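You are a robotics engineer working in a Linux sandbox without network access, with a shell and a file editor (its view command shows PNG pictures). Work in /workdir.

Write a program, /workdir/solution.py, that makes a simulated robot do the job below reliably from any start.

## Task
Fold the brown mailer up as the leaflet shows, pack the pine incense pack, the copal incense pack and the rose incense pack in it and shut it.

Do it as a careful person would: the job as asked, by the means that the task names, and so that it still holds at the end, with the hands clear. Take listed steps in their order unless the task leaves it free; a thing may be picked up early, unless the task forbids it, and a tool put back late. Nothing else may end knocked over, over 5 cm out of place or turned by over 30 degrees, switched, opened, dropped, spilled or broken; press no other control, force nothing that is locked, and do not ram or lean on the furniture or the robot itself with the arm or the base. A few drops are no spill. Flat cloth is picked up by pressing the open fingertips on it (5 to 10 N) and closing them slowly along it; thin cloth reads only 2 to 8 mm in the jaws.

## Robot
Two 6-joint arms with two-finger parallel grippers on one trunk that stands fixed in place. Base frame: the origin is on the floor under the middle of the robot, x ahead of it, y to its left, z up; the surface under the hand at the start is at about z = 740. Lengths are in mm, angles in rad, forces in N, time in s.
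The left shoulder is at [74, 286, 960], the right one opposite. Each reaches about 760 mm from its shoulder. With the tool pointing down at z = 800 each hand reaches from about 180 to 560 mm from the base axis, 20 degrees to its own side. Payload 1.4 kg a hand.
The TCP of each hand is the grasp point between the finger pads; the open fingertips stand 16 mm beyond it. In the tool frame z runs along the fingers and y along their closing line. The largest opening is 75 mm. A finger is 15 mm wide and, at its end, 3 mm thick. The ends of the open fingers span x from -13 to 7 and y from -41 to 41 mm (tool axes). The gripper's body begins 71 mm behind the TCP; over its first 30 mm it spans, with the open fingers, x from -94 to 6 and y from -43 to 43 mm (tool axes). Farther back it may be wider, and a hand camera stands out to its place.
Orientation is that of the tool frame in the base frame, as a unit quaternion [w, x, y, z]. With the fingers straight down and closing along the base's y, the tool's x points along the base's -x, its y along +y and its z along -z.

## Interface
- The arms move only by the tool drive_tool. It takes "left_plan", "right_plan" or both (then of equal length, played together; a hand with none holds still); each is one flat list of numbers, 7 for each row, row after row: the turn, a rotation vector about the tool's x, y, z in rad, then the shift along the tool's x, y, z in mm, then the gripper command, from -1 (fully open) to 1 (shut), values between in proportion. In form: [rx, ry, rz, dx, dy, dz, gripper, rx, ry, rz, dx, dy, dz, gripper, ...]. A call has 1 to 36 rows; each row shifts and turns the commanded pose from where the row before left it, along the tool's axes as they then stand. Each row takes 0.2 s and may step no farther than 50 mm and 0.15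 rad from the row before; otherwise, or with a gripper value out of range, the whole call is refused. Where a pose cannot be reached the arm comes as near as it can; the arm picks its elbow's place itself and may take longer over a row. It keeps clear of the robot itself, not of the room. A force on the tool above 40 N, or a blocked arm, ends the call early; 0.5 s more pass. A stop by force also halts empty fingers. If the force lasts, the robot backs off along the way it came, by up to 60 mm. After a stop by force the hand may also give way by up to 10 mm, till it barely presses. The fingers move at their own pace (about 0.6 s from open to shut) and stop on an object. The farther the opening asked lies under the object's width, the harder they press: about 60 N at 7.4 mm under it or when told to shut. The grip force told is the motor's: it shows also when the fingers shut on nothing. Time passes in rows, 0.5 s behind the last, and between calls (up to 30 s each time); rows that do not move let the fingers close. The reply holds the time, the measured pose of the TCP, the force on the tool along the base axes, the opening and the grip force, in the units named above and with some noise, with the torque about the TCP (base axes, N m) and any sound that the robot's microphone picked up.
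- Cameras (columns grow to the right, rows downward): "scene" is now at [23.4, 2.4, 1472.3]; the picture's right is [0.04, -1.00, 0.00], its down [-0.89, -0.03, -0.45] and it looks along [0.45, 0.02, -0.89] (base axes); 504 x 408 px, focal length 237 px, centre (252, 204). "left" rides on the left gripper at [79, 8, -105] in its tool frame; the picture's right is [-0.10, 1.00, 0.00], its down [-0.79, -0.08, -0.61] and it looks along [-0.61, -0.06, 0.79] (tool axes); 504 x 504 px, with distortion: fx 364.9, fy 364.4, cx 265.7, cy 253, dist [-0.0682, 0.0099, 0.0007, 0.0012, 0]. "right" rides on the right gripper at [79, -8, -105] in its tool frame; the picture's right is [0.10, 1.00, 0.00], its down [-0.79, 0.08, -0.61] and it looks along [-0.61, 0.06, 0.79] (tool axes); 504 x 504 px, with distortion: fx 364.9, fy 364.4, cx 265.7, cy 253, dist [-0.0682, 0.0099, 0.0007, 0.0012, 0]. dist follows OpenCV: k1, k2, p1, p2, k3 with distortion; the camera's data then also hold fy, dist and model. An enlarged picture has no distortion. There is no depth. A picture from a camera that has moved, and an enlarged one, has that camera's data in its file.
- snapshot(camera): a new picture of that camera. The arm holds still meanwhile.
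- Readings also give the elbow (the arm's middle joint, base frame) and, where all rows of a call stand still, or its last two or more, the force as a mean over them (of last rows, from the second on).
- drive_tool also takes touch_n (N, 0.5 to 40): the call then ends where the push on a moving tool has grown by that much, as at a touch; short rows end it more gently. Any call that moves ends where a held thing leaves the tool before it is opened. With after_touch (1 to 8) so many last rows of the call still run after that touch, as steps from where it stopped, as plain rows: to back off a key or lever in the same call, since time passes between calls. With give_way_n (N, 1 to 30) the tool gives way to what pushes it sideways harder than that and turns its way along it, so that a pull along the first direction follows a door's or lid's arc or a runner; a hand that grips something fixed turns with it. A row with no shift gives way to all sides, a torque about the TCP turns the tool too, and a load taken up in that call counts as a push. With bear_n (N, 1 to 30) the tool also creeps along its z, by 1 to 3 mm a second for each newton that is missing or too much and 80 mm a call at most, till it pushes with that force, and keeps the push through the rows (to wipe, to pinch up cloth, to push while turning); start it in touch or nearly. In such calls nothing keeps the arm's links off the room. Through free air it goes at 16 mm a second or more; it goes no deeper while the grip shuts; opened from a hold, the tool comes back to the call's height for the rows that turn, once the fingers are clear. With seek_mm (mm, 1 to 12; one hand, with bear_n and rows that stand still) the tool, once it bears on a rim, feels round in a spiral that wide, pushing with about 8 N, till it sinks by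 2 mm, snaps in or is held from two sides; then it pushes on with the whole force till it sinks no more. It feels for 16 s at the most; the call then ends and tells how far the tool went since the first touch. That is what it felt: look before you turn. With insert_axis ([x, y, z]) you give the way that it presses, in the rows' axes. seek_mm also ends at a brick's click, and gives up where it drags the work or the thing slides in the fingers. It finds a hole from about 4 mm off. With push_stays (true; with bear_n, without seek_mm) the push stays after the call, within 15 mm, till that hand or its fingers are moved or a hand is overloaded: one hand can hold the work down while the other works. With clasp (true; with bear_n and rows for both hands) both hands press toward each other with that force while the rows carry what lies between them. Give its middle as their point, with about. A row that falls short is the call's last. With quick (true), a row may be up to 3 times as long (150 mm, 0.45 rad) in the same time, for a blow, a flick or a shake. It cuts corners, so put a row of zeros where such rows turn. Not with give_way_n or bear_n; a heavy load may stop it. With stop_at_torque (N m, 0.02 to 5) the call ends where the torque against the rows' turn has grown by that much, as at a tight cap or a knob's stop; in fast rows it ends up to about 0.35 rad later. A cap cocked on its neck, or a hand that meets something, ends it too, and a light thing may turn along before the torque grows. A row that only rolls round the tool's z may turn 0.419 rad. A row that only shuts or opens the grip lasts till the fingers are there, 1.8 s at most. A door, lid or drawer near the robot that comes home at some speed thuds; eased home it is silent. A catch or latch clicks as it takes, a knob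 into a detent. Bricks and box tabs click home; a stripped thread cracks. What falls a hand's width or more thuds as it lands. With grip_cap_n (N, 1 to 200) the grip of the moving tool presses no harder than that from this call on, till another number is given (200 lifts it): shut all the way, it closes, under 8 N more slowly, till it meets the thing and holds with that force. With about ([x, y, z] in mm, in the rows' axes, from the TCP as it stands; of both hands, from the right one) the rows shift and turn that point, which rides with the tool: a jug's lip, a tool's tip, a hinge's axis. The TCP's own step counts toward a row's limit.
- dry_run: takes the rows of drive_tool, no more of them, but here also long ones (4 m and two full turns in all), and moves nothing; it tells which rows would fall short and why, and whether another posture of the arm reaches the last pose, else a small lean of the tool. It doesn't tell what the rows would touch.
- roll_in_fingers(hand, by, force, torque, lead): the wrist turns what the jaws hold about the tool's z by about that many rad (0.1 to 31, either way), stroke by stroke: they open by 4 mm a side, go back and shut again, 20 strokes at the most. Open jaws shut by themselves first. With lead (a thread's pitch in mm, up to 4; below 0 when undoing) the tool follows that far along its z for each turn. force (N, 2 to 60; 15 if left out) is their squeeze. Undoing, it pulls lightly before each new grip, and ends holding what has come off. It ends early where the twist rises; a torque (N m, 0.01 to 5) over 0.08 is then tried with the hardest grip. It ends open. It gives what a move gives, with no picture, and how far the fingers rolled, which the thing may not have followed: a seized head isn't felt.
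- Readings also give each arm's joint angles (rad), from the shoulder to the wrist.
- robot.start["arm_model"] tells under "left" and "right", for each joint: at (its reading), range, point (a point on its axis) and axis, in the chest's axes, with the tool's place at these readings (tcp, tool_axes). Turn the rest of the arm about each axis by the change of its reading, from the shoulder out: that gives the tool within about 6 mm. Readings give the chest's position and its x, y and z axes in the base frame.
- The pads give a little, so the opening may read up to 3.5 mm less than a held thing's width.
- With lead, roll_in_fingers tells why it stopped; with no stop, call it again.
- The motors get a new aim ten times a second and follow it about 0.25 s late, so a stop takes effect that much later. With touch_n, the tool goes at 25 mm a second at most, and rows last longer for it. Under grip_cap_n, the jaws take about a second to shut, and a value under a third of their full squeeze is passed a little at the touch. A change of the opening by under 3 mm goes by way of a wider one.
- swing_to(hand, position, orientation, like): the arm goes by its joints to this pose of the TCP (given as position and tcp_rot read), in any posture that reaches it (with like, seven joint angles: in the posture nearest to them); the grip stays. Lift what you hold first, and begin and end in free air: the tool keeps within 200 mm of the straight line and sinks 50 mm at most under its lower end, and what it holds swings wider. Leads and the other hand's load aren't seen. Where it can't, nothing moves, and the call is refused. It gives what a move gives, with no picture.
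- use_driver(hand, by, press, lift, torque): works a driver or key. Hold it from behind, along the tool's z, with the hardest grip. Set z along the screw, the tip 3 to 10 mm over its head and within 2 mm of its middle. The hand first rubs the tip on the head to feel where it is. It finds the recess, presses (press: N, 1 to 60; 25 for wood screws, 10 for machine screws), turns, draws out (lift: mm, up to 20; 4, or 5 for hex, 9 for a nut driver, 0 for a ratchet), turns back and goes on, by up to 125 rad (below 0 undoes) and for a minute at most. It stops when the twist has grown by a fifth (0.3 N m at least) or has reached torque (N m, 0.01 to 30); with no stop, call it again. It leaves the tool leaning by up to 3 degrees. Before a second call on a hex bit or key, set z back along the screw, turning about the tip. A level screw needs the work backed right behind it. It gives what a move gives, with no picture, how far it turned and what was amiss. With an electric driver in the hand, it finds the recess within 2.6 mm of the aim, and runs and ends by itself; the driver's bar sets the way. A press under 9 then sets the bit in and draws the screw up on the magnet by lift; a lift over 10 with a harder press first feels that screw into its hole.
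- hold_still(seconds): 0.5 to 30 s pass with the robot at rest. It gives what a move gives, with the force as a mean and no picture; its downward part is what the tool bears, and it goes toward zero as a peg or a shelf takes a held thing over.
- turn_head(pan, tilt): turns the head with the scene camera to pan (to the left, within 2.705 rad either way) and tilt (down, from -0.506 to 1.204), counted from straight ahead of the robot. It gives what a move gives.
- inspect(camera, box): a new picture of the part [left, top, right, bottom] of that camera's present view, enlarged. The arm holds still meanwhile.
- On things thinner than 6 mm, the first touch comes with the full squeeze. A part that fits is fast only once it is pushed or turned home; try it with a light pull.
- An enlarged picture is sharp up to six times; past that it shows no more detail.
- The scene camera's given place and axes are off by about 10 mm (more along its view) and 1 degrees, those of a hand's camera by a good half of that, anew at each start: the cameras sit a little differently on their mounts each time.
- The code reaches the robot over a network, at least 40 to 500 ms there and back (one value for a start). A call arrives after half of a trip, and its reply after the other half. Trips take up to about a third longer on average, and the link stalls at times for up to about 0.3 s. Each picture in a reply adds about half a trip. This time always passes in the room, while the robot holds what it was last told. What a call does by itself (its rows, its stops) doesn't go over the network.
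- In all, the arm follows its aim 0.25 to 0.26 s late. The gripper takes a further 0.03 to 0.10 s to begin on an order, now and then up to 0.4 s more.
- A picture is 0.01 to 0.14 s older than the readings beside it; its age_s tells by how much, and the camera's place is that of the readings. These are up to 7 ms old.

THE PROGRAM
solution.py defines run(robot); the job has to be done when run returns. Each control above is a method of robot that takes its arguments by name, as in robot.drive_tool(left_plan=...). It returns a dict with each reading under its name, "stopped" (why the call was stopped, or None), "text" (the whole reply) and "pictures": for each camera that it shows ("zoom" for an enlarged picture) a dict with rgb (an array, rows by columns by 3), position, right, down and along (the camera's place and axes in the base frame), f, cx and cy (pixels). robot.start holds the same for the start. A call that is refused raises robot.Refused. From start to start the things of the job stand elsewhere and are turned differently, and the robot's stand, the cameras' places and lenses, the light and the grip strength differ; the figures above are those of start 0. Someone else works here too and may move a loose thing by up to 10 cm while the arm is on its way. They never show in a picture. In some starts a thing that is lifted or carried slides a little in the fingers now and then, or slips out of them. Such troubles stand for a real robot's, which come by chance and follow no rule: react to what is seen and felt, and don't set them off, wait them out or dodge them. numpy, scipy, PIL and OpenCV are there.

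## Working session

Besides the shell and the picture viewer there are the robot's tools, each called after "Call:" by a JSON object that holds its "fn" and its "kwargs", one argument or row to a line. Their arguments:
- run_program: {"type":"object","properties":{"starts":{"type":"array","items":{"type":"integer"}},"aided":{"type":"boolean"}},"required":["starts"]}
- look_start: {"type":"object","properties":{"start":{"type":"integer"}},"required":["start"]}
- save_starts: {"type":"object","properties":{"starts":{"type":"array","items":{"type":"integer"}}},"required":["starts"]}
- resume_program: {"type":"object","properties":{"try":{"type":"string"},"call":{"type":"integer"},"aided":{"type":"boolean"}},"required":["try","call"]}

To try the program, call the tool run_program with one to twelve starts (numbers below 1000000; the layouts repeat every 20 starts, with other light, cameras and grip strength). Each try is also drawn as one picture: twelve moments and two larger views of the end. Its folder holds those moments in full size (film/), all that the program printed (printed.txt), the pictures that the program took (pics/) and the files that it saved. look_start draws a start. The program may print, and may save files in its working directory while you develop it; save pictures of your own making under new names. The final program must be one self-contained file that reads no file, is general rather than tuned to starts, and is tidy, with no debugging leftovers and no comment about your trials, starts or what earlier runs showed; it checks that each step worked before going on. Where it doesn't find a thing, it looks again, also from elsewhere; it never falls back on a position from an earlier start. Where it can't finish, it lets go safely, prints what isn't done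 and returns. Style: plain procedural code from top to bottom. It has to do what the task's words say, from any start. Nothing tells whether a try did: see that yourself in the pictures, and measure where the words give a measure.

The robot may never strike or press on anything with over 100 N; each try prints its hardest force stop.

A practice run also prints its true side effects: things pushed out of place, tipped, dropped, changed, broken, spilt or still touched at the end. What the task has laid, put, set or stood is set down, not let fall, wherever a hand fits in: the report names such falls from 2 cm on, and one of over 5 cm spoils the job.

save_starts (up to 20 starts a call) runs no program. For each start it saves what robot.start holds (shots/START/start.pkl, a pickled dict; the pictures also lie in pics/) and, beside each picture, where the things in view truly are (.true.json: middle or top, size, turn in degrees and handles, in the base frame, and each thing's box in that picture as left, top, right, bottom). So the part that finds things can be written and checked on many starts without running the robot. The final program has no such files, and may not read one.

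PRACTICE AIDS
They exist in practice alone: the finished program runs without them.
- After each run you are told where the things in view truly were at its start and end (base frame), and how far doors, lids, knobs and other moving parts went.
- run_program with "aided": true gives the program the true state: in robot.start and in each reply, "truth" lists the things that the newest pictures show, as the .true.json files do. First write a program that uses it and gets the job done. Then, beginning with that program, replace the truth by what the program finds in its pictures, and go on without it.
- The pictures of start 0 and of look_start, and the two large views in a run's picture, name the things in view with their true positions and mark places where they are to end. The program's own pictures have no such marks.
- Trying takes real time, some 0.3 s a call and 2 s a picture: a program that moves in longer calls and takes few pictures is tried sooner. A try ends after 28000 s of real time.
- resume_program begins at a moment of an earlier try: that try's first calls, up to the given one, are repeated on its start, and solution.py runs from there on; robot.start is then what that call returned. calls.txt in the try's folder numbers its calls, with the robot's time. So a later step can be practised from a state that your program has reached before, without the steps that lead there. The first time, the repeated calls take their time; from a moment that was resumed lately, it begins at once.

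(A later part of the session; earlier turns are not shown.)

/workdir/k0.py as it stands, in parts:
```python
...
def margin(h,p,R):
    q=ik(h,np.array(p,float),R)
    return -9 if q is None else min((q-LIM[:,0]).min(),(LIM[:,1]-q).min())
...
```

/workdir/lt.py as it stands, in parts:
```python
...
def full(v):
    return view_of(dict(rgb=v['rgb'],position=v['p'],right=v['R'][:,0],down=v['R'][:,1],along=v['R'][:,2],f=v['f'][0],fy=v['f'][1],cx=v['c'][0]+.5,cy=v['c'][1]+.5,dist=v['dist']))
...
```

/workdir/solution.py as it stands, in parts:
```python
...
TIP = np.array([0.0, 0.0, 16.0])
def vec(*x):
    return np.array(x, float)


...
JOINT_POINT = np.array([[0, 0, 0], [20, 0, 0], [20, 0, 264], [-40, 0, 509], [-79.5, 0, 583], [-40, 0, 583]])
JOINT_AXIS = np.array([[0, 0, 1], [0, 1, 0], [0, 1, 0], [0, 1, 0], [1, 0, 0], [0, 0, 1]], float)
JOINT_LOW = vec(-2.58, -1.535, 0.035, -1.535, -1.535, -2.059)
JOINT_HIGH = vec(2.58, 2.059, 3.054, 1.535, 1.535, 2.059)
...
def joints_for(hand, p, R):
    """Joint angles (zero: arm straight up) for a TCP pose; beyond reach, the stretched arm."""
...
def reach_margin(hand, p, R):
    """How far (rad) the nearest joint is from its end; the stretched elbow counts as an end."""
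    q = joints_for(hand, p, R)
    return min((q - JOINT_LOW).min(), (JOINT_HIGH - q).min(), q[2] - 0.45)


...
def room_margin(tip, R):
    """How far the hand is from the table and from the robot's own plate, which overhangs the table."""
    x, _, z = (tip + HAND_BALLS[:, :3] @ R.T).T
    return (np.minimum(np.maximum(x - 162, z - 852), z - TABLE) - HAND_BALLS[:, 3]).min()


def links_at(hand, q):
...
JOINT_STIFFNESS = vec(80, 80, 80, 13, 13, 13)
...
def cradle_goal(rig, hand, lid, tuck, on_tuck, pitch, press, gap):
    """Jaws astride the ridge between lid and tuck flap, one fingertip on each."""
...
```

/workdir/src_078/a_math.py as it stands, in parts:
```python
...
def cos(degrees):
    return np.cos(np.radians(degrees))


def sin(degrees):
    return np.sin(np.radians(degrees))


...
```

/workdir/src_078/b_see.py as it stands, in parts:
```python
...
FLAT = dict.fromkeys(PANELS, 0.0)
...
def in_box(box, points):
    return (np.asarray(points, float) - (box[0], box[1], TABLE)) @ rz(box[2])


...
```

```bash
cd /workdir && cat lg.py; for r in 077_start127 078_start168 078_start173; do t=$(grep -m1 "== lowering" runs/$r/debug.txt | sed 's/.*lid \([0-9]*\)s.*/\1/'); echo "### $r $t"; python3 lg.py $r $((t+3)) $((t+26)) | cut -c1-260; done
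```

```text
import pickle,sys,numpy as np,runpy,glob
G=runpy.run_path('solution.py')
np.set_printoptions(precision=0,suppress=True,linewidth=200)
run=sys.argv[1]; a,b=float(sys.argv[2]),float(sys.argv[3])
rig=pickle.load(open(sorted(p for p in glob.glob('runs/%s/*.pkl'%run) if p.split('/')[-1] not in ('log.pkl','kept.pkl','true.pkl'))[0] if len(sys.argv)<5 else sys.argv[4],'rb'))[0]
for i,row in enumerate(pickle.load(open('runs/%s/log.pkl'%run,'rb'))):
    k,r,aim,goal=row[:4]; box=row[4] if len(row)>4 else rig['box']
    if not a<=r['time']<=b: continue
    o='%.1f'%r['time']; S=G['rz'](-box[2])
    for h in ('left','right'):
        if h+'_plan' in k:
            p,R=G['tip_pose']({'cal':rig['cal'],'read':r},h); g=goal[h]
            o+=' | %s n%d %s miss %s rot %s F %s gap %.0f'%(h[0],len(k[h+'_plan'])//7,G['in_box'](box,g[0]),S@(p-g[0]),S@np.degrees(G['rotvec'](R@g[1].T)),S@np.array(r[h+'_force']),r[h+'_opening'])
    print(o.replace('. ',' ').replace('.]',']').replace('  ',' '),row[5] if len(row)>5 else '')
### 077_start127 878
884.9 | l n17 [ 14 150 93] miss [0 2 2] rot [0 1 1] F [ 0 -0 2] gap 0 | r n17 [ 46  0 240] miss [2 1 0] rot [ 1 0 -0] F [-2 -3 -2] gap 66 B=89.6 F=81.8 Lbe=89.4 Lfe=89.4 Li=101.9 Lw=93.4 Lo=89.7 Lt=77.4 LID=1.2 Rw=93.4 TUCK=49.1 | 385 5 741 yaw -92 tilt 0
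886.1 | l n2 [ 14 125 93] miss [0 2 0] rot [-0 1 0] F [ 2 1 -2] gap 0 | r n2 [ 46  0 215] miss [ 2 1 -3] rot [0 1 0] F [4 7 2] gap 66 B=89.6 F=81.8 Lbe=89.4 Lfe=89.4 Li=101.9 Lw=93.4 Lo=89.7 Lt=77.4 LID=1.2 Rw=93.4 TUCK=49.1 | 385 5 741 yaw -92 tilt 0
887.2 | l n1 [ 14 125 93] miss [-0 -0 0] rot [0 0 0] F [ 1 2 -1] gap 0 | r n1 [ 46  0 215] miss [ 1 0 -2] rot [0 1 0] F [2 2 0] gap 66 B=89.6 F=81.8 Lbe=89.4 Lfe=89.4 Li=101.9 Lw=93.4 Lo=89.7 Lt=77.4 LID=1.2 Rw=93.4 TUCK=49.1 | 385 5 741 yaw -92 tilt 0
888.9 | l n4 [ 14 116 93] miss [-1 0 1] rot [0 0 0] F [-1 1 -0] gap 0 | r n4 [ 17  0 190] miss [8 0 4] rot [ 0 -1 0] F [-3 -6 -0] gap 66 B=89.6 F=81.8 Lbe=89.4 Lfe=89.4 Li=101.9 Lw=93.4 Lo=89.7 Lt=77.4 LID=7.0 Rw=93.4 TUCK=63.6 | 385 5 742 yaw -92 tilt 0
890.4 | l n3 [ 14 104 93] miss [-0 1 2] rot [0 0 0] F [1 1 2] gap 0 | r n3 [ 5  0 165] miss [8 1 9] rot [ 0 -2 0] F [-0 -2 1] gap 66 B=89.7 F=81.7 Lbe=89.4 Lfe=89.4 Li=101.9 Lw=94.2 Lo=89.7 Lt=77.4 LID=11.8 Rw=93.4 TUCK=77.4 | 385 5 742 yaw -92 tilt 0
891.7 | l n2 [14 97 93] miss [-2 3 0] rot [0 1 1] F [ 1 1 -2] gap 0 | r n2 [ 6 -0 145] miss [ 5 -0 8] rot [ 0 -1 0] F [-4 -6 1] gap 66 B=91.1 F=81.7 Lbe=89.4 Lfe=89.4 Li=102.1 Lw=104.2 Lo=89.7 Lt=77.1 LID=14.3 Rw=93.4 TUCK=92.8 | 385 5 741 yaw -92 tilt 0
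892.9 | l n2 [14 97 93] miss [-2 3 0] rot [0 1 1] F [ 1 2 -0] gap 0 | r n2 [ 4 -0 127] miss [1 1 7] rot [0 0 0] F [4 7 7] gap 48 B=91.1 F=81.6 Lbe=89.4 Lfe=89.4 Li=102.1 Lw=104.5 Lo=89.7 Lt=77.1 LID=15.1 Rw=93.4 TUCK=112.1 | 385 5 741 yaw -92 tilt 0
894.7 | l n2 [14 99 93] miss [-3 1 -1] rot [0 1 1] F [-0 0 0] gap 0 | r n2 [ -0  0 119] miss [-0 -1 5] rot [ 0 1 -0] F [1 2 8] gap 49 B=91.1 F=81.5 Lbe=89.4 Lfe=89.4 Li=102.1 Lw=105.0 Lo=89.7 Lt=77.1 LID=22.3 Rw=93.3 TUCK=114.4 | 385 5 741 yaw -92 tilt 0
896.2 | l n3 [ 14 125 93] miss [-1 -0 -1] rot [1 0 0] F [-2 -2 -2] gap 0 | r n3 [ -5  0 109] miss [ 0 -1 10] rot [-0 -0 -0] F [-1 2 10] gap 49 B=91.1 F=81.5 Lbe=89.4 Lfe=89.4 Li=102.2 Lw=105.0 Lo=89.7 Lt=77.1 LID=28.3 Rw=93.3 TUCK=114.4 | 385 5 741 yaw -92 til
897.7 | l n3 [ 14 150 93] miss [-0 -1 1] rot [ 0 -0 0] F [ 2 1 -1] gap 0 | r n3 [ -9  0 100] miss [-2 -1 9] rot [-1 -0 -0] F [-1 5 8] gap 50 B=91.1 F=81.4 Lbe=89.4 Lfe=89.4 Li=102.2 Lw=102.5 Lo=89.7 Lt=77.1 LID=37.8 Rw=93.3 TUCK=114.4 | 385 5 741 yaw -92 tilt 
899.0 | l n2 [ 14 170 93] miss [-0 -1 1] rot [0 0 0] F [-2 -2 2] gap 0 | r n2 [-12 -0 93] miss [-2 -2 3] rot [-0 1 0] F [-1 0 6] gap 49 B=91.1 F=81.4 Lbe=89.4 Lfe=89.4 Li=102.2 Lw=94.9 Lo=89.7 Lt=77.0 LID=49.9 Rw=93.3 TUCK=113.8 | 386 5 741 yaw -92 tilt 0
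900.4 | l n2 [ 14 190 93] miss [ 0 -10 -1] rot [0 0 0] F [ 2 2 -1] gap 0 | r n2 [-16 -0 89] miss [ 0 -1 5] rot [-1 0 0] F [-2 -4 1] gap 44 B=91.1 F=81.3 Lbe=89.4 Lfe=89.4 Li=102.2 Lw=93.5 Lo=89.7 Lt=77.0 LID=55.2 Rw=93.3 TUCK=115.4 | 386 5 741 yaw -92 tilt 0
901.6 | l n3 [ 14 190 93] miss [-0 -9 -1] rot [0 0 0] F [-0 1 0] gap 0 | r n3 [-16 -0 89] miss [ 1 -0 8] rot [-1 -0 0] F [2 4 1] gap 49 B=91.1 F=81.3 Lbe=89.4 Lfe=89.4 Li=102.2 Lw=93.4 Lo=89.7 Lt=77.0 LID=50.4 Rw=93.3 TUCK=113.4 | 386 5 741 yaw -92 tilt 0
903.1 | l n3 [ 14 190 93] miss [ 0 -2 -1] rot [0 0 0] F [-2 -2 0] gap 0 | r n3 [-16 -0 89] miss [-4 -1 -2] rot [-0 1 0] F [-1 2 5] gap 46 B=91.1 F=81.2 Lbe=89.4 Lfe=89.4 Li=102.2 Lw=93.4 Lo=89.7 Lt=77.0 LID=62.3 Rw=93.3 TUCK=107.6 | 386 5 741 yaw -91 tilt 0
### 078_start168 891
897.7 | l n18 [ 14 190 93] miss [-1 3 4] rot [ 1 -0 0] F [1 1 0] gap 0 | r n18 [ 46  0 240] miss [ 1 -5 -5] rot [ 1 1 -0] F [-7 -9 -4] gap 66 B=88.4 Lbe=89.4 Lfe=89.3 Li=98.3 Lw=94.4 Lo=89.6 Lt=81.1 LID=1.2 Rw=94.5 Rt=79.0 TUCK=50.3 | 380 4 741 yaw -93 tilt 0
898.9 | l n2 [ 14 190 93] miss [-1 3 4] rot [ 1 -0 0] F [0 0 0] gap 0 | r n2 [ 46  0 215] miss [ 1 -2 -8] rot [ 0 1 -0] F [2 2 0] gap 66 B=88.4 Lbe=89.4 Lfe=89.3 Li=98.3 Lw=94.4 Lo=89.6 Lt=81.1 LID=1.3 Rw=94.5 Rt=79.0 TUCK=52.5 | 380 4 741 yaw -93 tilt 0
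900.0 | l n1 [ 14 190 93] miss [-0 2 2] rot [ 1 -0 0] F [0 2 2] gap 0 | r n1 [ 46  0 215] miss [ 1 -2 -4] rot [ 0 1 -0] F [-6 -8 -4] gap 66 B=88.4 Lbe=89.4 Lfe=89.3 Li=98.3 Lw=94.4 Lo=89.6 Lt=81.1 LID=1.3 Rw=94.5 Rt=79.0 TUCK=52.5 | 380 4 741 yaw -93 tilt 0
901.6 | l n4 [ 14 190 93] miss [-0 2 2] rot [ 1 -0 0] F [-0 1 1] gap 0 | r n4 [ 17  0 190] miss [ 6 -1 2] rot [ 0 -1 0] F [3 2 3] gap 66 B=88.4 Lbe=89.4 Lfe=89.3 Li=98.3 Lw=94.4 Lo=89.6 Lt=81.1 LID=7.8 Rw=94.5 Rt=79.0 TUCK=66.2 | 379 4 742 yaw -93 tilt 0
903.1 | l n3 [ 14 190 93] miss [-0 2 2] rot [ 1 -0 0] F [-0 1 1] gap 0 | r n3 [ 5 -0 165] miss [ 4 -0 7] rot [ 0 -1 0] F [ 2 -1 3] gap 66 B=88.7 Lbe=89.4 Lfe=89.4 Li=98.3 Lw=94.4 Lo=89.6 Lt=81.0 LID=12.1 Rw=94.5 Rt=79.0 TUCK=79.2 | 379 4 743 yaw -93 tilt 1
904.3 | l n2 [ 14 190 93] miss [-0 2 2] rot [ 1 -0 0] F [0 2 0] gap 0 | r n2 [ 6 -0 145] miss [ 1 -2 5] rot [ 0 -0 0] F [-3 -4 3] gap 66 B=91.1 F=81.6 Lbe=89.4 Lfe=89.4 Li=98.6 Lw=94.4 Lo=89.7 Lt=80.8 LID=14.5 Rw=94.5 TUCK=93.1 | 379 4 741 yaw -93 tilt 0
905.5 | l n2 [ 14 190 93] miss [-0 2 2] rot [ 1 -0 0] F [-1 -0 1] gap 0 | r n2 [ 4  0 127] miss [-1 -2 5] rot [ 0 0 -0] F [-5 -7 3] gap 48 B=91.1 F=81.6 Lbe=89.4 Lfe=89.4 Li=98.6 Lw=94.4 Lo=89.7 Lt=80.8 LID=16.4 Rw=94.5 TUCK=110.9 | 379 4 741 yaw -93 tilt 0
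907.3 | l n2 [ 14 190 93] miss [-1 2 2] rot [ 1 -0 0] F [-0 0 -0] gap 0 | r n2 [ -0  0 119] miss [ 3 -1 -2] rot [ 0 0 -0] F [1 2 6] gap 48 B=91.1 F=81.5 Lbe=89.4 Lfe=89.4 Li=98.6 Lw=94.4 Lo=89.7 Lt=80.8 LID=20.6 Rw=94.5 TUCK=124.4 | 379 4 741 yaw -93 tilt 0
908.3 | l n1 [ 14 190 93] miss [-1 2 2] rot [ 1 -0 0] F [0 1 1] gap 0 | r n1 [ -5 -0 109] miss [ 6 -1 0] rot [ 0 -1 0] F [3 3 6] gap 48 B=91.1 F=81.5 Lbe=89.4 Li=98.6 Lw=94.4 Lo=89.7 Lt=80.8 LID=24.6 Rw=94.5 Rt=78.6 TUCK=128.9 | 379 4 741 yaw -93 tilt 0
909.9 | l n1 [ 14 190 93] miss [-0 2 2] rot [ 1 -0 0] F [0 0 0] gap 0 | r n1 [ -9  0 100] miss [12 -1 2] rot [ 1 -2 -0] F [ 2 -1 5] gap 50 B=91.1 F=81.4 Lbe=89.4 Li=98.6 Lw=94.4 Lo=89.7 Lt=80.8 LID=21.2 Rw=94.5 Rt=78.6 TUCK=133.5 | 377 4 741 yaw -93 tilt 0
910.9 | l n1 [ 14 190 93] miss [-0 2 2] rot [ 1 -0 0] F [ 0 1 -0] gap 0 | r n1 [-12 -0 93] miss [13 -0 4] rot [ 0 -2 -0] F [4 3 6] gap 49 B=91.1 F=81.4 Lbe=89.4 Li=98.6 Lw=94.4 Lo=89.7 Lt=80.8 LID=25.8 Rw=94.5 Rt=78.6 TUCK=133.7 | 377 4 741 yaw -93 tilt 0
912.3 | l n1 [ 14 190 93] miss [-0 2 2] rot [ 1 -0 0] F [ 1 -0 0] gap 0 | r n1 [-16 -0 89] miss [18 -1 6] rot [ 0 -4 -1] F [ 0 -1 1] gap 49 B=91.1 F=81.3 Lbe=89.4 Li=98.6 Lw=94.4 Lo=89.7 Lt=80.8 LID=21.3 Rw=94.5 Rt=78.6 TUCK=137.1 | 368 5 742 yaw -94 tilt 0
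914.0 | l n4 [ 14 190 93] miss [-0 -1 -2] rot [ 0 0 -0] F [-1 -1 1] gap 0 | r n4 [-16 -0 89] miss [ 7 -0 2] rot [ 0 -1 -0] F [4 1 5] gap 47 B=91.1 F=81.2 Lbe=89.4 Li=98.6 Lw=94.4 Lo=89.7 Lt=80.8 LID=22.8 Rw=94.5 Rt=78.6 TUCK=137.0 | 360 5 741 yaw -94 tilt 0
915.6 | r n4 [-20 -0 94] miss [-1 1 -2] rot [-0 0 0] F [3 1 1] gap 46 B=91.1 F=81.2 Lbe=89.4 Li=98.6 Lw=94.3 Lo=89.7 Lt=80.8 LID=7.9 Rw=94.5 Rt=78.6 TUCK=138.2 | 341 7 741 yaw -93 tilt 0
### 078_start173 961
967.7 | l n18 [ 14 190 93] miss [2 3 1] rot [1 0 1] F [0 0 1] gap 0 | r n18 [ 46 -0 240] miss [ 4 -5 -7] rot [ 1 2 -1] F [-7 -8 -4] gap 66 B=88.3 Lbe=89.4 Lfe=89.3 Li=97.1 Lw=94.8 Lo=89.6 Lt=82.3 LID=1.2 Rw=96.2 Rt=82.7 TUCK=51.0 | 384 1 741 yaw -95 tilt 0
969.0 | l n2 [ 14 190 93] miss [1 2 1] rot [1 0 1] F [-0 -0 0] gap 0 | r n2 [ 46  0 215] miss [ 3 -4 -8] rot [ 0 2 -0] F [5 8 3] gap 66 B=88.3 Lbe=89.4 Lfe=89.3 Li=97.1 Lw=94.8 Lo=89.6 Lt=82.3 LID=1.2 Rw=96.2 Rt=82.7 TUCK=54.3 | 384 1 741 yaw -95 tilt 0
970.2 | l n1 [ 14 190 93] miss [ 0 1 -1] rot [1 0 1] F [-1 -1 1] gap 0 | r n1 [ 46  0 215] miss [ 1 -1 -4] rot [ 0 2 -0] F [-0 -3 -2] gap 66 B=88.3 Lbe=89.4 Lfe=89.3 Li=97.1 Lw=94.8 Lo=89.6 Lt=82.3 LID=1.2 Rw=96.2 Rt=82.7 TUCK=54.3 | 384 1 741 yaw -95 tilt 0
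972.1 | l n4 [ 14 190 93] miss [ 0 1 -1] rot [1 0 1] F [ 1 -1 -0] gap 0 | r n4 [ 17 -0 190] miss [ 8 -0 2] rot [ 0 -0 -0] F [7 6 3] gap 66 B=88.3 Lbe=89.4 Lfe=89.3 Li=97.1 Lw=94.8 Lo=89.6 Lt=82.3 LID=8.0 Rw=96.2 Rt=82.7 TUCK=67.9 | 384 1 742 yaw -95 tilt 0
973.7 | l n3 [ 14 190 93] miss [ 0 1 -1] rot [1 0 1] F [-1 -1 1] gap 0 | r n3 [ 5  0 165] miss [6 0 3] rot [ 0 -0 0] F [ 0 -2 1] gap 66 B=90.7 Lbe=89.4 Lfe=89.4 Li=97.2 Lw=94.8 Lo=89.7 Lt=82.1 LID=12.0 Rw=96.2 Rt=82.5 TUCK=80.3 | 384 1 741 yaw -95 tilt 0
975.0 | l n2 [ 14 190 93] miss [ 0 1 -1] rot [1 0 1] F [-0 0 -0] gap 0 | r n2 [ 6 -0 145] miss [ 2 -1 3] rot [ 0 1 -0] F [-4 -6 1] gap 66 B=91.1 F=82.7 Lbe=89.4 Lfe=89.4 Li=97.3 Lw=94.8 Lo=89.7 Lt=82.1 LID=15.6 Rw=96.2 TUCK=94.3 | 384 1 741 yaw -95 tilt 0
976.4 | l n2 [ 14 190 93] miss [ 0 1 -1] rot [1 0 1] F [-1 -0 0] gap 0 | r n2 [ 4  0 127] miss [-1 -1 3] rot [ 0 1 -0] F [3 5 6] gap 48 B=91.1 F=82.6 Lbe=89.4 Lfe=89.4 Li=97.3 Lw=94.8 Lo=89.7 Lt=82.1 LID=18.1 Rw=96.2 TUCK=111.6 | 384 1 741 yaw -95 tilt 0
978.4 | l n2 [ 14 190 93] miss [ 0 2 -1] rot [1 0 1] F [ 0 -1 0] gap 0 | r n2 [ -0 -0 119] miss [-5 -1 1] rot [-0 2 0] F [-3 -6 1] gap 48 B=91.1 F=82.6 Lbe=89.4 Lfe=89.4 Li=97.3 Lw=94.8 Lo=89.7 Lt=82.1 LID=31.3 Rw=96.1 TUCK=110.1 | 386 0 741 yaw -95 tilt 0
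979.7 | l n2 [ 14 190 93] miss [-2 -0 -2] rot [1 0 1] F [ 0 1 -2] gap 0 | r n2 [ -0 -0 119] miss [-5 -1 -0] rot [-1 2 0] F [1 4 5] gap 48 B=91.1 F=82.5 Lbe=89.4 Lfe=89.4 Li=97.3 Lw=94.8 Lo=89.7 Lt=82.1 LID=31.6 Rw=96.1 TUCK=110.1 | 386 0 741 yaw -95 tilt 0
981.6 | l n1 [ 14 190 93] miss [-2 -0 -2] rot [1 0 1] F [ 1 1 -1] gap 0 | r n1 [ -5  0 109] miss [-1 -2 1] rot [-0 1 -0] F [-3 -4 5] gap 49 B=91.1 F=82.5 Lbe=89.4 Lfe=89.4 Li=97.3 Lw=94.8 Lo=89.7 Lt=82.1 LID=35.6 Rw=96.1 TUCK=114.7 | 386 0 741 yaw -95 tilt 0
983.2 | l n1 [ 14 190 93] miss [-2 -0 -2] rot [1 0 1] F [ 0 1 -0] gap 0 | r n1 [ -9 -0 100] miss [-2 -1 2] rot [-1 1 -0] F [-1 1 6] gap 47 B=91.1 F=82.4 Lbe=89.4 Li=97.3 Lw=94.8 Lo=89.7 Lt=82.1 LID=44.9 Rw=96.1 Rt=82.4 TUCK=114.6 | 386 0 741 yaw -95 tilt 0
984.9 | l n1 [ 14 190 93] miss [-2 -1 -2] rot [1 0 1] F [ 1 1 -1] gap 0 | r n1 [-12 -0 93] miss [-5 -2 -2] rot [-1 1 -0] F [-0 0 5] gap 52 B=91.1 F=82.4 Lbe=89.4 Li=97.3 Lw=94.8 Lo=89.7 Lt=82.1 LID=56.0 Rw=95.7 Rt=82.4 TUCK=106.2 | 387 0 741 yaw -95 tilt 0
986.3 | l n1 [ 14 190 93] miss [-2 -0 -3] rot [1 1 1] F [-1 -0 -0] gap 0 | r n1 [-16  0 89] miss [-1 -2 3] rot [-1 1 -0] F [-3 -4 1] gap 43 B=91.1 F=82.4 Lbe=89.4 Li=97.3 Lw=94.8 Lo=89.7 Lt=82.1 LID=60.4 Rw=94.6 Rt=82.4 TUCK=109.3 | 387 0 741 yaw -95 tilt 0
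```

```bash
cd /workdir && for r in 077_start148 077_start143 077_start159; do t=$(grep -m1 "== lowering" runs/$r/debug.txt | sed 's/.*lid \([0-9]*\)s.*/\1/'); echo "### $r $t"; python3 lg.py $r $((t+12)) $((t+22)) | sed 's/ [LR][bf]e=[0-9.]*//g; s/ [LR][iot]=[0-9.]*//g' | cut -c1-250; done; for r in runs/077_start* runs/078_start*; do grep -A12 "== lowering" $r/debug.txt | grep -c '!!' | tr '\n' ' '; done; grep -A14 "== lowering" runs/077_start148/debug.txt | grep '!!' | cut -c1-200; grep -n "HALF_OUTLINE\|wing\|tuck" src/a_math.py src/b_see.py | head -20
```

```text
### 077_start148 833
845.5 | l n2 [ 6 -0 145] miss [4 0 7] rot [-0 -2 -0] F [-0 1 4] gap 66 | r n2 [ 14 -97 93] miss [-2 -1 -5] rot [-0 1 -0] F [ 1 -2 1] gap 0 B=90.4 F=82.4 Lw=94.9 LID=14.2 Rw=105.6 TUCK=93.8 | 375 -1 741 yaw -93 tilt 0
846.6 | l n2 [ 4 -0 127] miss [2 0 8] rot [ 0 -1 0] F [-2 2 5] gap 48 | r n2 [ 14 -97 93] miss [-2 -1 -5] rot [-0 1 -0] F [0 0 2] gap 0 B=90.7 F=82.4 Lw=94.9 LID=15.2 Rw=106.0 TUCK=111.3 | 375 -1 741 yaw -93 tilt 0
847.9 | l n2 [ -0 -0 119] miss [0 1 4] rot [-0 0 -0] F [ 3 -4 8] gap 49 | r n2 [ 14 -99 93] miss [-3 -0 -6] rot [-0 2 -0] F [-1 -1 0] gap 0 B=90.8 F=82.3 Lw=94.9 LID=24.1 Rw=106.2 TUCK=114.4 | 376 -1 741 yaw -93 tilt 0
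849.7 | l n3 [ -5 -0 109] miss [ 4 2 -3] rot [ 0 -1 0] F [-2 2 1] gap 46 | r n3 [ 14 -125  93] miss [-3 1 -8] rot [-0 2 -0] F [ 0 0 -1] gap 0 B=91.0 F=82.3 Lw=90.0 LID=13.4 Rw=88.7 TUCK=138.6 | 357 0 741 yaw -93 tilt 0
851.5 | l n3 [ -9 -0 100] miss [ -4  4 -12] rot [1 2 0] F [-4 2 2] gap 49 | r n3 [ 14 -150  93] miss [-4 0 -8] rot [-0 2 0] F [-1 1 -1] gap 0 B=90.7 F=82.2 Lw=90.0 LID=14.5 Rw=88.7 TUCK=132.6 | 341 4 741 yaw -93 tilt 0
853.2 | l n2 [-12  0 93] miss [ -6  4 -13] rot [1 2 0] F [ 2 -0 2] gap 57 | r n2 [ 14 -170  93] miss [-2 1 -6] rot [-0 1 0] F [-1 1 1] gap 0 B=90.8 F=82.1 Lw=90.0 LID=11.8 Rw=88.7 TUCK=98.8 | 332 4 741 yaw -93 tilt 0
854.4 | l n2 [-16  0 89] miss [ -1  3 -10] rot [1 1 0] F [ 5 -4 0] gap 57 | r n2 [ 14 -190  93] miss [-3 0 -5] rot [-0 1 0] F [-2 3 2] gap 0 B=90.7 F=82.1 Lw=90.0 LID=12.6 Rw=88.7 TUCK=99.9 | 331 4 741 yaw -93 tilt 0
### 077_start143 944
956.7 | l n3 [ 14 104 93] miss [-3 -0 -1] rot [-1 1 0] F [ 4 3 -2] gap 0 | r n3 [ 5  0 165] miss [ 6 -0 11] rot [ 0 -2 0] F [2 2 2] gap 66 B=91.0 F=81.8 Lw=96.3 LID=11.4 Rw=92.7 TUCK=73.9 | 360 9 742 yaw -93 tilt 1
958.0 | l n2 [14 97 93] miss [-4 3 -2] rot [-0 1 0] F [-0 -1 -1] gap 0 | r n2 [ 6 -0 145] miss [ 3 -0 9] rot [-0 -1 0] F [-3 -4 2] gap 66 B=91.1 F=81.8 Lw=104.3 LID=14.9 Rw=92.7 TUCK=90.6 | 360 9 741 yaw -93 tilt 0
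959.3 | l n2 [14 97 93] miss [-4 3 -2] rot [-0 1 0] F [-0 1 -0] gap 0 | r n2 [ 4 -0 127] miss [-1 0 8] rot [ 0 -0 -0] F [2 3 5] gap 48 B=91.1 F=81.7 Lw=104.3 LID=15.7 Rw=92.7 TUCK=110.5 | 360 9 741 yaw -93 tilt 0
960.6 | l n2 [14 99 93] miss [-6 2 -4] rot [0 1 0] F [-1 -1 -1] gap 0 | r n2 [ -0 -0 119] miss [-1 -0 6] rot [-0 0 0] F [0 3 7] gap 48 B=91.1 F=81.7 Lw=104.6 LID=23.0 Rw=92.7 TUCK=114.4 | 361 9 741 yaw -93 tilt 0
962.1 | l n3 [ 14 125 93] miss [-3 -1 -1] rot [-0 0 -0] F [-2 -1 1] gap 0 | r n3 [ -5 -0 109] miss [-2 -1 7] rot [-0 0 0] F [-2 -2 6] gap 49 B=91.1 F=81.7 Lw=104.6 LID=30.6 Rw=92.7 TUCK=114.4 | 361 9 741 yaw -93 tilt 0
964.1 | l n3 [ 14 150 93] miss [-3 -0 -2] rot [ 0 0 -0] F [-1 -2 1] gap 0 | r n3 [ -9  0 100] miss [-3 -1 2] rot [-0 1 -0] F [-2 0 6] gap 49 B=91.1 F=81.6 Lw=93.9 LID=47.7 Rw=92.7 TUCK=108.1 | 365 9 741 yaw -93 tilt 0
965.4 | l n2 [ 14 170 93] miss [-4 0 -2] rot [0 0 0] F [-2 -3 1] gap 0 | r n2 [-12 -0 93] miss [-7 -1 -2] rot [-0 2 0] F [-0 1 8] gap 49 B=91.1 F=80.7 Lw=93.9 LID=60.1 Rw=92.7 TUCK=101.6 | 365 9 741 yaw -93 tilt 0
### 077_start159 820
833.0 | l n2 [14 97 93] miss [-3 3 -5] rot [1 1 0] F [ 0 2 -0] gap 0 | r n2 [ 4  0 127] miss [-2 -1 6] rot [0 1 0] F [4 4 7] gap 48 B=91.1 F=81.7 Lw=105.5 LID=16.9 Rw=93.3 TUCK=109.8 | 382 -6 741 yaw -96 tilt 0
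834.8 | l n2 [14 99 93] miss [-4 2 -6] rot [2 2 0] F [-0 0 -2] gap 0 | r n2 [ -0  0 119] miss [-3 -3 0] rot [-0 1 -0] F [1 1 7] gap 50 B=91.1 F=81.6 Lw=106.0 LID=25.9 Rw=93.3 TUCK=114.3 | 382 -7 741 yaw -96 tilt 0
836.0 | l n3 [ 14 125 93] miss [-2 1 -2] rot [ 1 0 -0] F [-2 -1 1] gap 0 | r n3 [ -5 -0 109] miss [-4 -3 -2] rot [-0 2 -0] F [-0 1 5] gap 48 B=90.9 F=81.6 Lw=93.1 LID=42.3 Rw=93.3 TUCK=109.7 | 385 -8 741 yaw -96 tilt 0
837.7 | l n3 [ 14 150 93] miss [-1 1 0] rot [ 2 0 -0] F [-1 -2 1] gap 0 | r n3 [ -9  0 100] miss [-5 -4 -2] rot [-0 2 0] F [-2 1 5] gap 49 B=91.1 F=81.5 Lw=93.0 LID=51.7 Rw=93.3 TUCK=106.8 | 386 -8 741 yaw -96 tilt 0
839.3 | l n2 [ 14 170 93] miss [-3 -0 0] rot [ 1 1 -0] F [-0 -0 2] gap 0 | r n2 [-12 -0 93] miss [-6 -4 -5] rot [-0 2 -0] F [-0 2 4] gap 46 B=91.1 F=79.1 Lw=93.0 LID=63.5 Rw=93.3 TUCK=104.3 | 386 -8 741 yaw -96 tilt 0
840.6 | l n2 [ 14 190 93] miss [-2 -4 -0] rot [2 0 0] F [1 1 0] gap 0 | r n2 [-16 -0 89] miss [-4 -4 -4] rot [-0 2 -0] F [-3 -6 1] gap 48 B=91.1 F=79.0 Lw=93.0 LID=66.9 Rw=93.3 TUCK=99.6 | 387 -8 741 yaw -96 tilt 0
841.8 | l n3 [ 14 190 93] miss [ 1 -1 4] rot [1 0 0] F [ 3 2 -0] gap 0 | r n3 [-16 -0 89] miss [-6 -2 -4] rot [-1 2 0] F [ 0 -2 6] gap 45 B=91.1 F=79.0 Lw=93.0 LID=66.6 Rw=93.3 TUCK=99.6 | 387 -8 741 yaw -96 tilt 0
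0 0 0 0 0 0 0 0 0 0 0 0 0 0 0 0 0 0 0 0 0 0 0 0 src/a_math.py:86:    swing = np.arctan2(w[1], w[0])
src/a_math.py:87:    local = rot((0, 0, -swing)) @ R
src/a_math.py:97:    return vec(swing, lift, elbow, pitch - lift - elbow, yaw, np.arctan2(rest[1, 0], rest[0, 0]))
src/b_see.py:75:        "tuck": ("lid", (210.6, 0), (1, 0), whole([(210.6, 97.5), (255, 97), (265, 94.3), (272.5, 87), (275.5, 77)]))}
src/b_see.py:77:    wing = [(121.5, 102), (121.5, 110), (124.5, 117), (132.5, 133.5), (144.5, 149.5), (160, 164), (182, 164), (203.5, 102)]
src/b_see.py:82:                ("wing", "lid", 102, wing),
src/b_see.py:120:HALF_OUTLINE = np.array([
src/b_see.py:131:    for a, b in zip(HALF_OUTLINE[:-1], HALF_OUTLINE[1:]):
src/b_see.py:188:    whole = np.r_[HALF_OUTLINE, HALF_OUTLINE[::-1] * (1, -1)]
```

```bash
cd /workdir && cat > /tmp/k.py <<'EOF'
import runpy,numpy as np
G=runpy.run_path('solution.py'); globals().update(G)
rig={'box':vec(380,0,-4),'folds':dict(FLAT,back=90.)}
np.set_printoptions(precision=3,suppress=True)
for hand in ('right','left'):
  for st in ((0,42,50,22,0,66.),(14,82,53,12,1,66.),(20,112,55,18,0,0),(28,114,55,25,0,0),(36,115,53,31,0,0),(45,115,49,36,0,0),(53,114,45,38,0,0),(60,112,40,38,0,0)):
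    g=cradle_goal(rig,hand,*st); q=joints_for(hand,g[0]-g[1]@TIP,g[1])
    J=np.array([np.cross(L@axis,g[0]-t-L@point) for (L,t),point,axis in zip(links_at(hand,q),JOINT_POINT,JOINT_AXIS)]).T
    C=J@np.diag(1/JOINT_STIFFNESS/1000)@J.T
    print(hand,st,in_box(rig['box'],g[0]).round(),round(g[2]),'q',q.round(2),'margin %.2f room %.0f'%(reach_margin(hand,g[0]-g[1]@TIP,g[1]),room_margin(*g[:2])),'C',C[0,0].round(2),C[0,2].round(2),C[2,2].round(2))
print(JOINT_LOW,JOINT_HIGH); print(J)
EOF
python3 /tmp/k.py; sed -n 60,118p src/b_see.py
```

```text
right (0, 42, 50, 22, 0, 66.0) [ 46.   0. 215.] 66 q [ 0.85  0.7   0.97  1.23  0.3  -0.68] margin 0.31 room 181 C 4.35 1.5 3.94
right (14, 82, 53, 12, 1, 66.0) [  5.   0. 165.] 66 q [ 0.87  0.7   1.13  1.19  0.17 -0.64] margin 0.35 room 156 C 4.93 1.24 3.2
right (20, 112, 55, 18, 0, 0) [ -1.   0. 132.] 53 q [ 0.92  0.64  1.38  0.94  0.26 -0.61] margin 0.59 room 141 C 4.67 1.67 3.33
right (28, 114, 55, 25, 0, 0) [ -7.   0. 123.] 52 q [ 0.97  0.59  1.54  0.78  0.37 -0.57] margin 0.76 room 119 C 4.2 1.9 3.5
right (36, 115, 53, 31, 0, 0) [-12.   0. 114.] 50 q [ 1.02  0.57  1.65  0.65  0.47 -0.55] margin 0.89 room 100 C 3.76 2.0 3.65
right (45, 115, 49, 36, 0, 0) [-17.   0. 106.] 47 q [ 1.06  0.56  1.74  0.53  0.56 -0.53] margin 0.98 room 85 C 3.39 2.01 3.75
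right (53, 114, 45, 38, 0, 0) [-20.   0.  98.] 45 q [ 1.07  0.57  1.78  0.48  0.59 -0.52] margin 0.94 room 77 C 3.24 2.0 3.77
right (60, 112, 40, 38, 0, 0) [-23.  -0.  92.] 42 q [ 1.08  0.58  1.79  0.46  0.6  -0.52] margin 0.94 room 74 C 3.24 2.0 3.72
left (0, 42, 50, 22, 0, 66.0) [ 46.   0. 215.] 66 q [-0.86  0.65  1.06  1.16 -0.27  0.82] margin 0.38 room 175 C 4.38 1.68 4.12
left (14, 82, 53, 12, 1, 66.0) [  5.   0. 165.] 66 q [-0.88  0.66  1.2   1.13 -0.15  0.77] margin 0.40 room 150 C 4.92 1.39 3.28
left (20, 112, 55, 18, 0, 0) [ -1.   0. 132.] 53 q [-0.92  0.59  1.46  0.87 -0.23  0.75] margin 0.66 room 135 C 4.67 1.84 3.42
left (28, 114, 55, 25, 0, 0) [ -7.   0. 123.] 52 q [-0.97  0.53  1.64  0.69 -0.34  0.72] margin 0.85 room 114 C 4.2 2.09 3.62
left (36, 115, 53, 31, 0, 0) [-12.   0. 114.] 50 q [-1.01  0.5   1.77  0.53 -0.43  0.71] margin 1.00 room 99 C 3.75 2.19 3.79
left (45, 115, 49, 36, 0, 0) [-17.   0. 106.] 47 q [-1.05  0.49  1.87  0.4  -0.51  0.69] margin 1.03 room 83 C 3.37 2.2 3.9
left (53, 114, 45, 38, 0, 0) [-20.   0.  98.] 45 q [-1.07  0.49  1.92  0.33 -0.54  0.69] margin 0.99 room 72 C 3.22 2.18 3.9
left (60, 112, 40, 38, 0, 0) [-23.  -0.  92.] 42 q [-1.07  0.5   1.93  0.31 -0.55  0.68] margin 0.99 room 68 C 3.22 2.18 3.85
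[-2.58  -1.535  0.035 -1.535 -1.535 -2.059] [2.58  2.059 3.054 1.535 1.535 2.059]
[[ 298.43   -61.201 -171.954 -101.469 -102.178   34.588]
 [ 297.551  112.141  315.078  185.926 -108.044   -2.419]
 [  -0.    -384.5   -257.04   -52.158 -108.953   27.089]]
# Box axes: x from the front wall to the lid, y to the left, z up, origin under the floor's middle.
# A panel is (parent, a point of its crease, its direction away from the crease, its outline), all as laid flat.

CARD = 3.0


def mailer_panels():
    def whole(half):
        return half + [(x, -y) for x, y in half[::-1]]

    panels = {
        "floor": (None, (0, 0), (1, 0), whole([(-47.5, 113.3), (47.5, 113.3)])),
        "front": ("floor", (-47.5, 0), (-1, 0), whole([(-107.5, 2), (-118.5, 11), (-118.5, 110), (-47.5, 110)])),
        "back": ("floor", (47.5, 0), (1, 0), whole([(47.5, 110), (118.7, 110)])),
        "lid": ("back", (118.7, 0), (1, 0), whole([(118.7, 102), (210.6, 102)])),
        "tuck": ("lid", (210.6, 0), (1, 0), whole([(210.6, 97.5), (255, 97), (265, 94.3), (272.5, 87), (275.5, 77)]))}
    ear = [(51.5, 110), (51.5, 149.5), (55, 153), (101.5, 153), (116, 128), (116.5, 110)]
    wing = [(121.5, 102), (121.5, 110), (124.5, 117), (132.5, 133.5), (144.5, 149.5), (160, 164), (182, 164), (203.5, 102)]
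    for side, s in SIDE.items():
        for name, parent, crease, outline in (
                ("front ear", "front", 110, [(-x, y) for x, y in ear[::-1]]),
                ("back ear", "back", 110, ear),
                ("wing", "lid", 102, wing),
                ("outer", "floor", 113.3, [(-49, 113.3), (-49, 184.4), (49, 184.4), (49, 113.3)]),
                ("top", side + " outer", 184.4, [(-49, 184.4), (-49, 191.1), (49, 191.1), (49, 184.4)]),
                ("inner", side + " top", 191.1, [(-44.8, 191.1), (-42, 260), (42, 260), (44.8, 191.1)])):
            panels[side + " " + name] = (parent, (0, s * crease), (0, s), [(x, s * y) for x, y in outline[::s]])
    return panels


PANELS = mailer_panels()
FLAT = dict.fromkeys(PANELS, 0.0)


def placings(folds):
    """For each panel, the turn and shift that take it from its flat place to where the folds (degrees) put it."""
    placed = {"floor": (np.eye(3), np.zeros(3))}
    for name, (parent, crease, outward, _) in PANELS.items():
        if parent:
            R, t = placed[parent]
            step, crease = rot(np.radians(folds[name]) * vec(outward[1], -outward[0], 0)), vec(*crease, CARD / 2)
            placed[name] = R @ step, t + R @ (crease - step @ crease)
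    return placed


def placing(folds, name):
    return placings(folds)[name]


def on_panel(folds, name, flat_points):
    R, t = placing(folds, name)
    return np.asarray(flat_points, float) @ R.T + t


def panel_directions(folds, name):
    """A panel's direction away from its crease, and the way that it moves as it is folded further."""
    R, _ = placing(folds, name)
    return R @ (*PANELS[name][2], 0), R[:, 2]
```

```bash
cd /workdir && cat > sim2.py <<'EOF'
import numpy as np, sys
from numpy import sin,cos,radians as rad,degrees as deg
def dvec(a): return np.stack([-sin(a),cos(a)],-1)
def nvec(a): return np.stack([cos(a),sin(a)],-1)
def dot(a,b): return (a*b).sum(-1)
def crs(a,b): return a[...,0]*b[...,1]-a[...,1]*b[...,0]
H=np.array([47.5,72.7])
def geo(lid,tuck,a,pitch,gap=0):
    f,t,p=rad(lid),rad(tuck),rad(pitch); fr=H+92*dvec(f)+a*dvec(f+t)+1.5*nvec(f+t); ac=nvec(p)
    gap=gap or dot(H+1.5*nvec(f)-fr,nvec(f))/dot(ac,nvec(f)); return fr+ac*gap/2,gap,dot(fr+ac*gap-H,dvec(f))
class Sim:
  def __init__(s,N=240,mu=(0.5,1.1),seed=0):
    r=np.random.default_rng(seed); U=lambda a,b:r.uniform(a,b,N); s.N=N
    s.mu=U(*mu); s.mt=U(.4,.55); s.yl=U(.85,1.25); s.yt=U(.85,1.2); s.fr=np.stack([U(.8,1.9),U(.8,1.9)],-1)
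    s.err=np.stack([r.normal(0,2.5,N),r.normal(0,1.8,N)],-1); s.bias=r.normal(0,2,(N,2)); s.ge=r.normal(0,.6,N)
    s.f=rad(np.full(N,1.)); s.t=rad(U(46,51)); s.f0=s.f.copy(); s.t0=s.t.copy(); s.b=np.zeros(N); s.tmax=s.t.copy()
    s.K=np.linalg.inv([[4.2,1.9],[1.9,3.6]]); s.C=np.linalg.inv(s.K); s.anch=np.zeros((4,N)); s.margin=np.full(N,99.); s.x=None; s.out=np.zeros(N,bool)
  def start(s,pos,gap,pitch): s.x=np.tile(pos,(s.N,1))+r0(s); s.cmd=np.tile(pos,(s.N,1)); s.gap=np.full(s.N,gap*1.); s.p=np.full(s.N,rad(pitch))
  def go(s,pos,F,gap,pitch,n=260):
    c1=pos+F@s.C; c0,g0,p0=s.cmd,s.gap.copy(),s.p.copy()
    for i in range(n):
      k=min(1,i/(.55*n)); cmd=c0+(c1-c0)*k; g=g0+(gap-g0)*k+s.ge; p=p0+(rad(pitch)-p0)*k
      X=s.x+s.err; hb=H+np.stack([s.b,0*s.b],-1); d,nn=dvec(s.f),nvec(s.f); P=hb+92*d; t,m=dvec(s.f+s.t),nvec(s.f+s.t); T=P+65*t+1.5*m
      ac,up=nvec(p),dvec(p); ft=X-ac*g[:,None]/2; rt=X+ac*g[:,None]/2; R=P+1.5*nn
      Fh=np.zeros((s.N,2)); Ml=np.zeros(s.N); Mt=np.zeros(s.N)
      a=dot(ft-P,t); r=dot(rt-hb,d); sa=dot(T-ft,up); sr=dot(R-rt,up)
      for j,(pen,ok,sl,nrm,tan,pt,ontuck) in enumerate(((1.5-dot(ft-P,m),(a<65)&(a>0)&(dot(ft-P,m)>-4),a,-m,t,ft,1),(1.5-dot(rt-hb,nn),(r<92)&(dot(rt-hb,nn)>-4),r,-nn,d,rt,0),
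                (-dot(T-ft,ac),(sa>0)&(a>62),-sa,ac,up,T,1),(dot(R-rt,ac),sr>0,-sr,-ac,up,R,0))):
        Nn=np.where(ok&(pen>0),6*pen,0); lim=s.mu*Nn/5; e=np.clip(sl-s.anch[j],-lim,lim); s.anch[j]=sl-e
        Fo=nrm*Nn[:,None]+tan*(5*e)[:,None]; Fh-=Fo; Ml+=crs(pt-hb,Fo)
        if ontuck: Mt+=crs(pt-P,Fo)
      Yl=s.yl*(240+3.1*(deg(s.f)-16)); ml=np.minimum(15*deg(s.f-s.f0),np.maximum(Yl,200)); s.f0=s.f-rad(ml/15)
      Yt=s.yt*(215+1.2*(deg(s.t)-88)); mt=np.minimum(4.4*deg(s.t-s.t0),Yt); s.t0=s.t-rad(mt/4.4)
      s.f=s.f+(Ml-ml)*.045/70**2; s.t=s.t+(Mt-mt)*.045/55**2
      drv=(cmd+s.bias-s.x)@s.K+Fh; s.x=s.x+.05*np.sign(drv)*np.maximum(abs(drv)-s.fr,0)
      s.b=s.b+.04*np.sign(-Fh[:,0])*np.maximum(abs(Fh[:,0])-s.mt*(1.5+np.maximum(Fh[:,1],0)),0)
      s.tmax=np.maximum(s.tmax,s.t); new=(T[:,1]<72)&(s.margin==99); s.margin[new]=(T[:,0]-s.b+55)[new]
    s.cmd,s.gap,s.p=c1+0*s.x,gap+0*s.gap,rad(pitch)+0*s.p; s.Fh=Fh; s.a=a; s.r=r
  def show(s,tag,pos):
    q=lambda v:'%4.0f%4.0f%4.0f'%tuple(np.percentile(v,(3,50,97)))
    print(tag,'lid',q(deg(s.f)),'|tuck',q(deg(s.t)),'|lag u',q((s.x-pos)[:,0]),' z',q((s.x-pos)[:,1]),'|F %.1f %.1f'%tuple(np.median(-s.Fh,0)),'|a',q(s.a),'|r',q(s.r),'|box',q(s.b))
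def r0(s): return 0
def run(S,gain=0.,verbose=True,cap=3,n=1400,**k):
    s=Sim(**k); pos,gap,_=geo(0,42,50,22,66.); s.start(pos,gap,22); s.bias*=.5; extra=np.zeros((s.N,2))
    for lid,tuck,a,pitch,Fu,Fz,gap,fb in S:
        pos,gap,r=geo(lid,tuck,a,pitch,gap); s.go(pos+extra,np.array([Fu,-Fz])+0*s.x,gap,pitch,n)
        if verbose: s.show('%2d/%3d g%2.0f r%2.0f'%(lid,tuck,gap,r),pos)
        extra=np.clip(extra-gain*fb*(s.x-pos),-cap*4,cap*4)
    ok=(deg(s.f)>54)&(deg(s.tmax)<126)&(s.margin>2)
    print('ok %.2f  lid>54 %.2f  tmax'%(ok.mean(),(deg(s.f)>54).mean()),np.percentile(deg(s.tmax),(50,90,99)).round(),'margin',np.percentile(s.margin,(1,10,50)).round()); return s
OLD=[(l,t,a,p,F*np.interp(l,(17,27,45,60),(-.1,.08,.1,0)),F,g,0) for l,t,a,p,F,g in ((8,66,52,18,0,66.),(14,82,53,12,1,66.),(17,98,52,8,2,66.),(20,116,50,8,4,0),(27,119,50,13,6,0),(36,120,50,17,6,0),(45,120,49,21,6,0),(53,119,46,24,7,0),(60,116,39,25,7,0))]
if __name__=='__main__':
    for mu in ((.3,.5),(.6,.8),(1,1.2)): run(OLD,mu=mu)
EOF
time python3 sim2.py
```

```text
 8/ 66 g66 r126 lid    4   5   7 |tuck   54  56  59 |lag u    7  10  14  z    8  10  13 |F -0.2 -0.7 |a   45  50  56 |r  132 136 140 |box    0   0   0
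14/ 82 g66 r99 lid    9  11  12 |tuck   70  74  76 |lag u    7  10  14  z    9  12  15 |F 0.1 -2.3 |a   42  49  54 |r  105 109 113 |box    0   0   0
17/ 98 g66 r76 lid   11  13  15 |tuck   89  91  94 |lag u    3   6  10  z    8  11  15 |F 1.0 -3.7 |a   42  49  54 |r   83  86  90 |box    0   0   0
20/116 g48 r61 lid   13  16  19 |tuck  105 111 117 |lag u   -1   3   6  z    5   9  12 |F 1.4 -5.4 |a   44  49  52 |r   63  69  74 |box    0   0   0
27/119 g47 r58 lid   16  22  28 |tuck  112 119 126 |lag u   -2   3   8  z    0   4   7 |F 1.5 -5.7 |a   48  52  57 |r   55  60  65 |box    0   0   0
36/120 g48 r53 lid   20  29  36 |tuck  113 121 130 |lag u   -2   4  11  z    1   6   9 |F 1.5 -6.0 |a   48  53  61 |r   50  55  61 |box    0   0   0
45/120 g49 r49 lid   22  37  43 |tuck  112 121 132 |lag u   -3   3  14  z    3   7  10 |F 1.8 -6.4 |a   48  54  67 |r   45  51  57 |box   -0   0   0
53/119 g49 r47 lid   25  42  51 |tuck  109 122 133 |lag u   -4   4  15  z    3   8  11 |F 1.5 -7.6 |a   45  54  69 |r   41  49  56 |box   -0   0   0
60/116 g45 r50 lid   26  44  60 |tuck  106 124 136 |lag u   -3   8  19  z    1   9  13 |F -0.2 -7.5 |a   38  51  69 |r   39  50  57 |box   -2   0   0
ok 0.11  lid>54 0.11  tmax [124. 132. 136.] margin [ 6. 13. 99.]
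 8/ 66 g66 r126 lid    4   5   7 |tuck   54  57  59 |lag u    7  10  14  z    8  10  13 |F -0.2 -0.7 |a   46  51  56 |r  132 136 140 |box    0   0   0
14/ 82 g66 r99 lid    8  10  12 |tuck   73  75  77 |lag u    6   9  13  z    9  12  15 |F 0.2 -2.3 |a   45  51  56 |r  105 109 113 |box    0   0   0
17/ 98 g66 r76 lid   10  12  15 |tuck   90  92  94 |lag u    3   6   9  z    8  11  14 |F 1.1 -3.7 |a   46  51  56 |r   82  86  90 |box    0   0   0
20/116 g48 r61 lid   12  15  18 |tuck  101 109 116 |lag u   -0   3   6  z    5  11  16 |F 1.3 -6.1 |a   46  49  51 |r   64  71  78 |box    0   0   0
27/119 g47 r58 lid   19  24  30 |tuck  111 117 124 |lag u   -3   2   6  z   -0   4   9 |F 1.9 -5.8 |a   47  50  55 |r   55  60  66 |box    0   0   0
36/120 g48 r53 lid   23  33  39 |tuck  112 117 127 |lag u   -4   0   8  z   -0   5   9 |F 2.4 -6.3 |a   48  50  58 |r   51  56  62 |box    0   0   1
45/120 g49 r49 lid   27  40  45 |tuck  110 117 128 |lag u   -4  -0   9  z    2   7  11 |F 2.9 -7.0 |a   48  50  61 |r   48  53  59 |box    0   0   3
53/119 g49 r47 lid   33  45  51 |tuck  107 116 128 |lag u   -5  -0   9  z    4   9  12 |F 3.0 -8.7 |a   45  50  60 |r   46  53  59 |box    0   0   3
60/116 g45 r50 lid   34  46  59 |tuck  103 118 130 |lag u   -6   4  13  z    3  10  14 |F 0.3 -8.6 |a   38  48  59 |r   46  53  60 |box    0   0   3
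ok 0.08  lid>54 0.08  tmax [119. 127. 134.] margin [ 3. 11. 99.]
 8/ 66 g66 r126 lid    4   5   7 |tuck   54  57  59 |lag u    7  10  14  z    8  10  13 |F -0.2 -0.7 |a   46  51  56 |r  132 136 140 |box    0   0   0
14/ 82 g66 r99 lid    7  10  12 |tuck   73  75  77 |lag u    6   9  13  z    9  12  15 |F 0.2 -2.3 |a   45  51  56 |r  105 109 113 |box    0   0   0
17/ 98 g66 r76 lid    9  12  15 |tuck   90  92  94 |lag u    3   6   9  z    8  11  14 |F 1.1 -3.7 |a   46  51  56 |r   82  86  90 |box    0   0   0
20/116 g48 r61 lid   12  15  18 |tuck   98 109 116 |lag u   -0   3   6  z    5  11  19 |F 1.2 -6.3 |a   46  49  51 |r   64  71  81 |box    0   0   0
27/119 g47 r58 lid   14  22  30 |tuck  106 117 122 |lag u   -3   3   9  z   -0   5  22 |F 2.1 -6.1 |a   46  50  52 |r   56  61  76 |box    0   0   0
36/120 g48 r53 lid   30  32  41 |tuck  111 117 122 |lag u   -5   0   4  z   -1   5  12 |F 2.6 -6.2 |a   46  50  52 |r   51  56  63 |box    0   0   1
45/120 g49 r49 lid   36  39  48 |tuck  109 116 120 |lag u   -5  -1   3  z   -0   7  15 |F 3.3 -7.5 |a   47  50  52 |r   49  55  62 |box    0   0   5
53/119 g49 r47 lid   41  44  53 |tuck  104 115 120 |lag u   -7  -1   3  z    2   9  16 |F 3.4 -9.1 |a   45  49  52 |r   48  54  62 |box    0   0   5
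60/116 g45 r50 lid   42  46  61 |tuck   95 117 122 |lag u   -8   3   7  z    4  10  16 |F -0.0 -9.1 |a   37  48  51 |r   48  54  63 |box    0   0   5
ok 0.04  lid>54 0.08  tmax [119. 123. 125.] margin [-5. 12. 99.]
real	0m11.297s
user	0m11.365s
sys	0m0.024s
```

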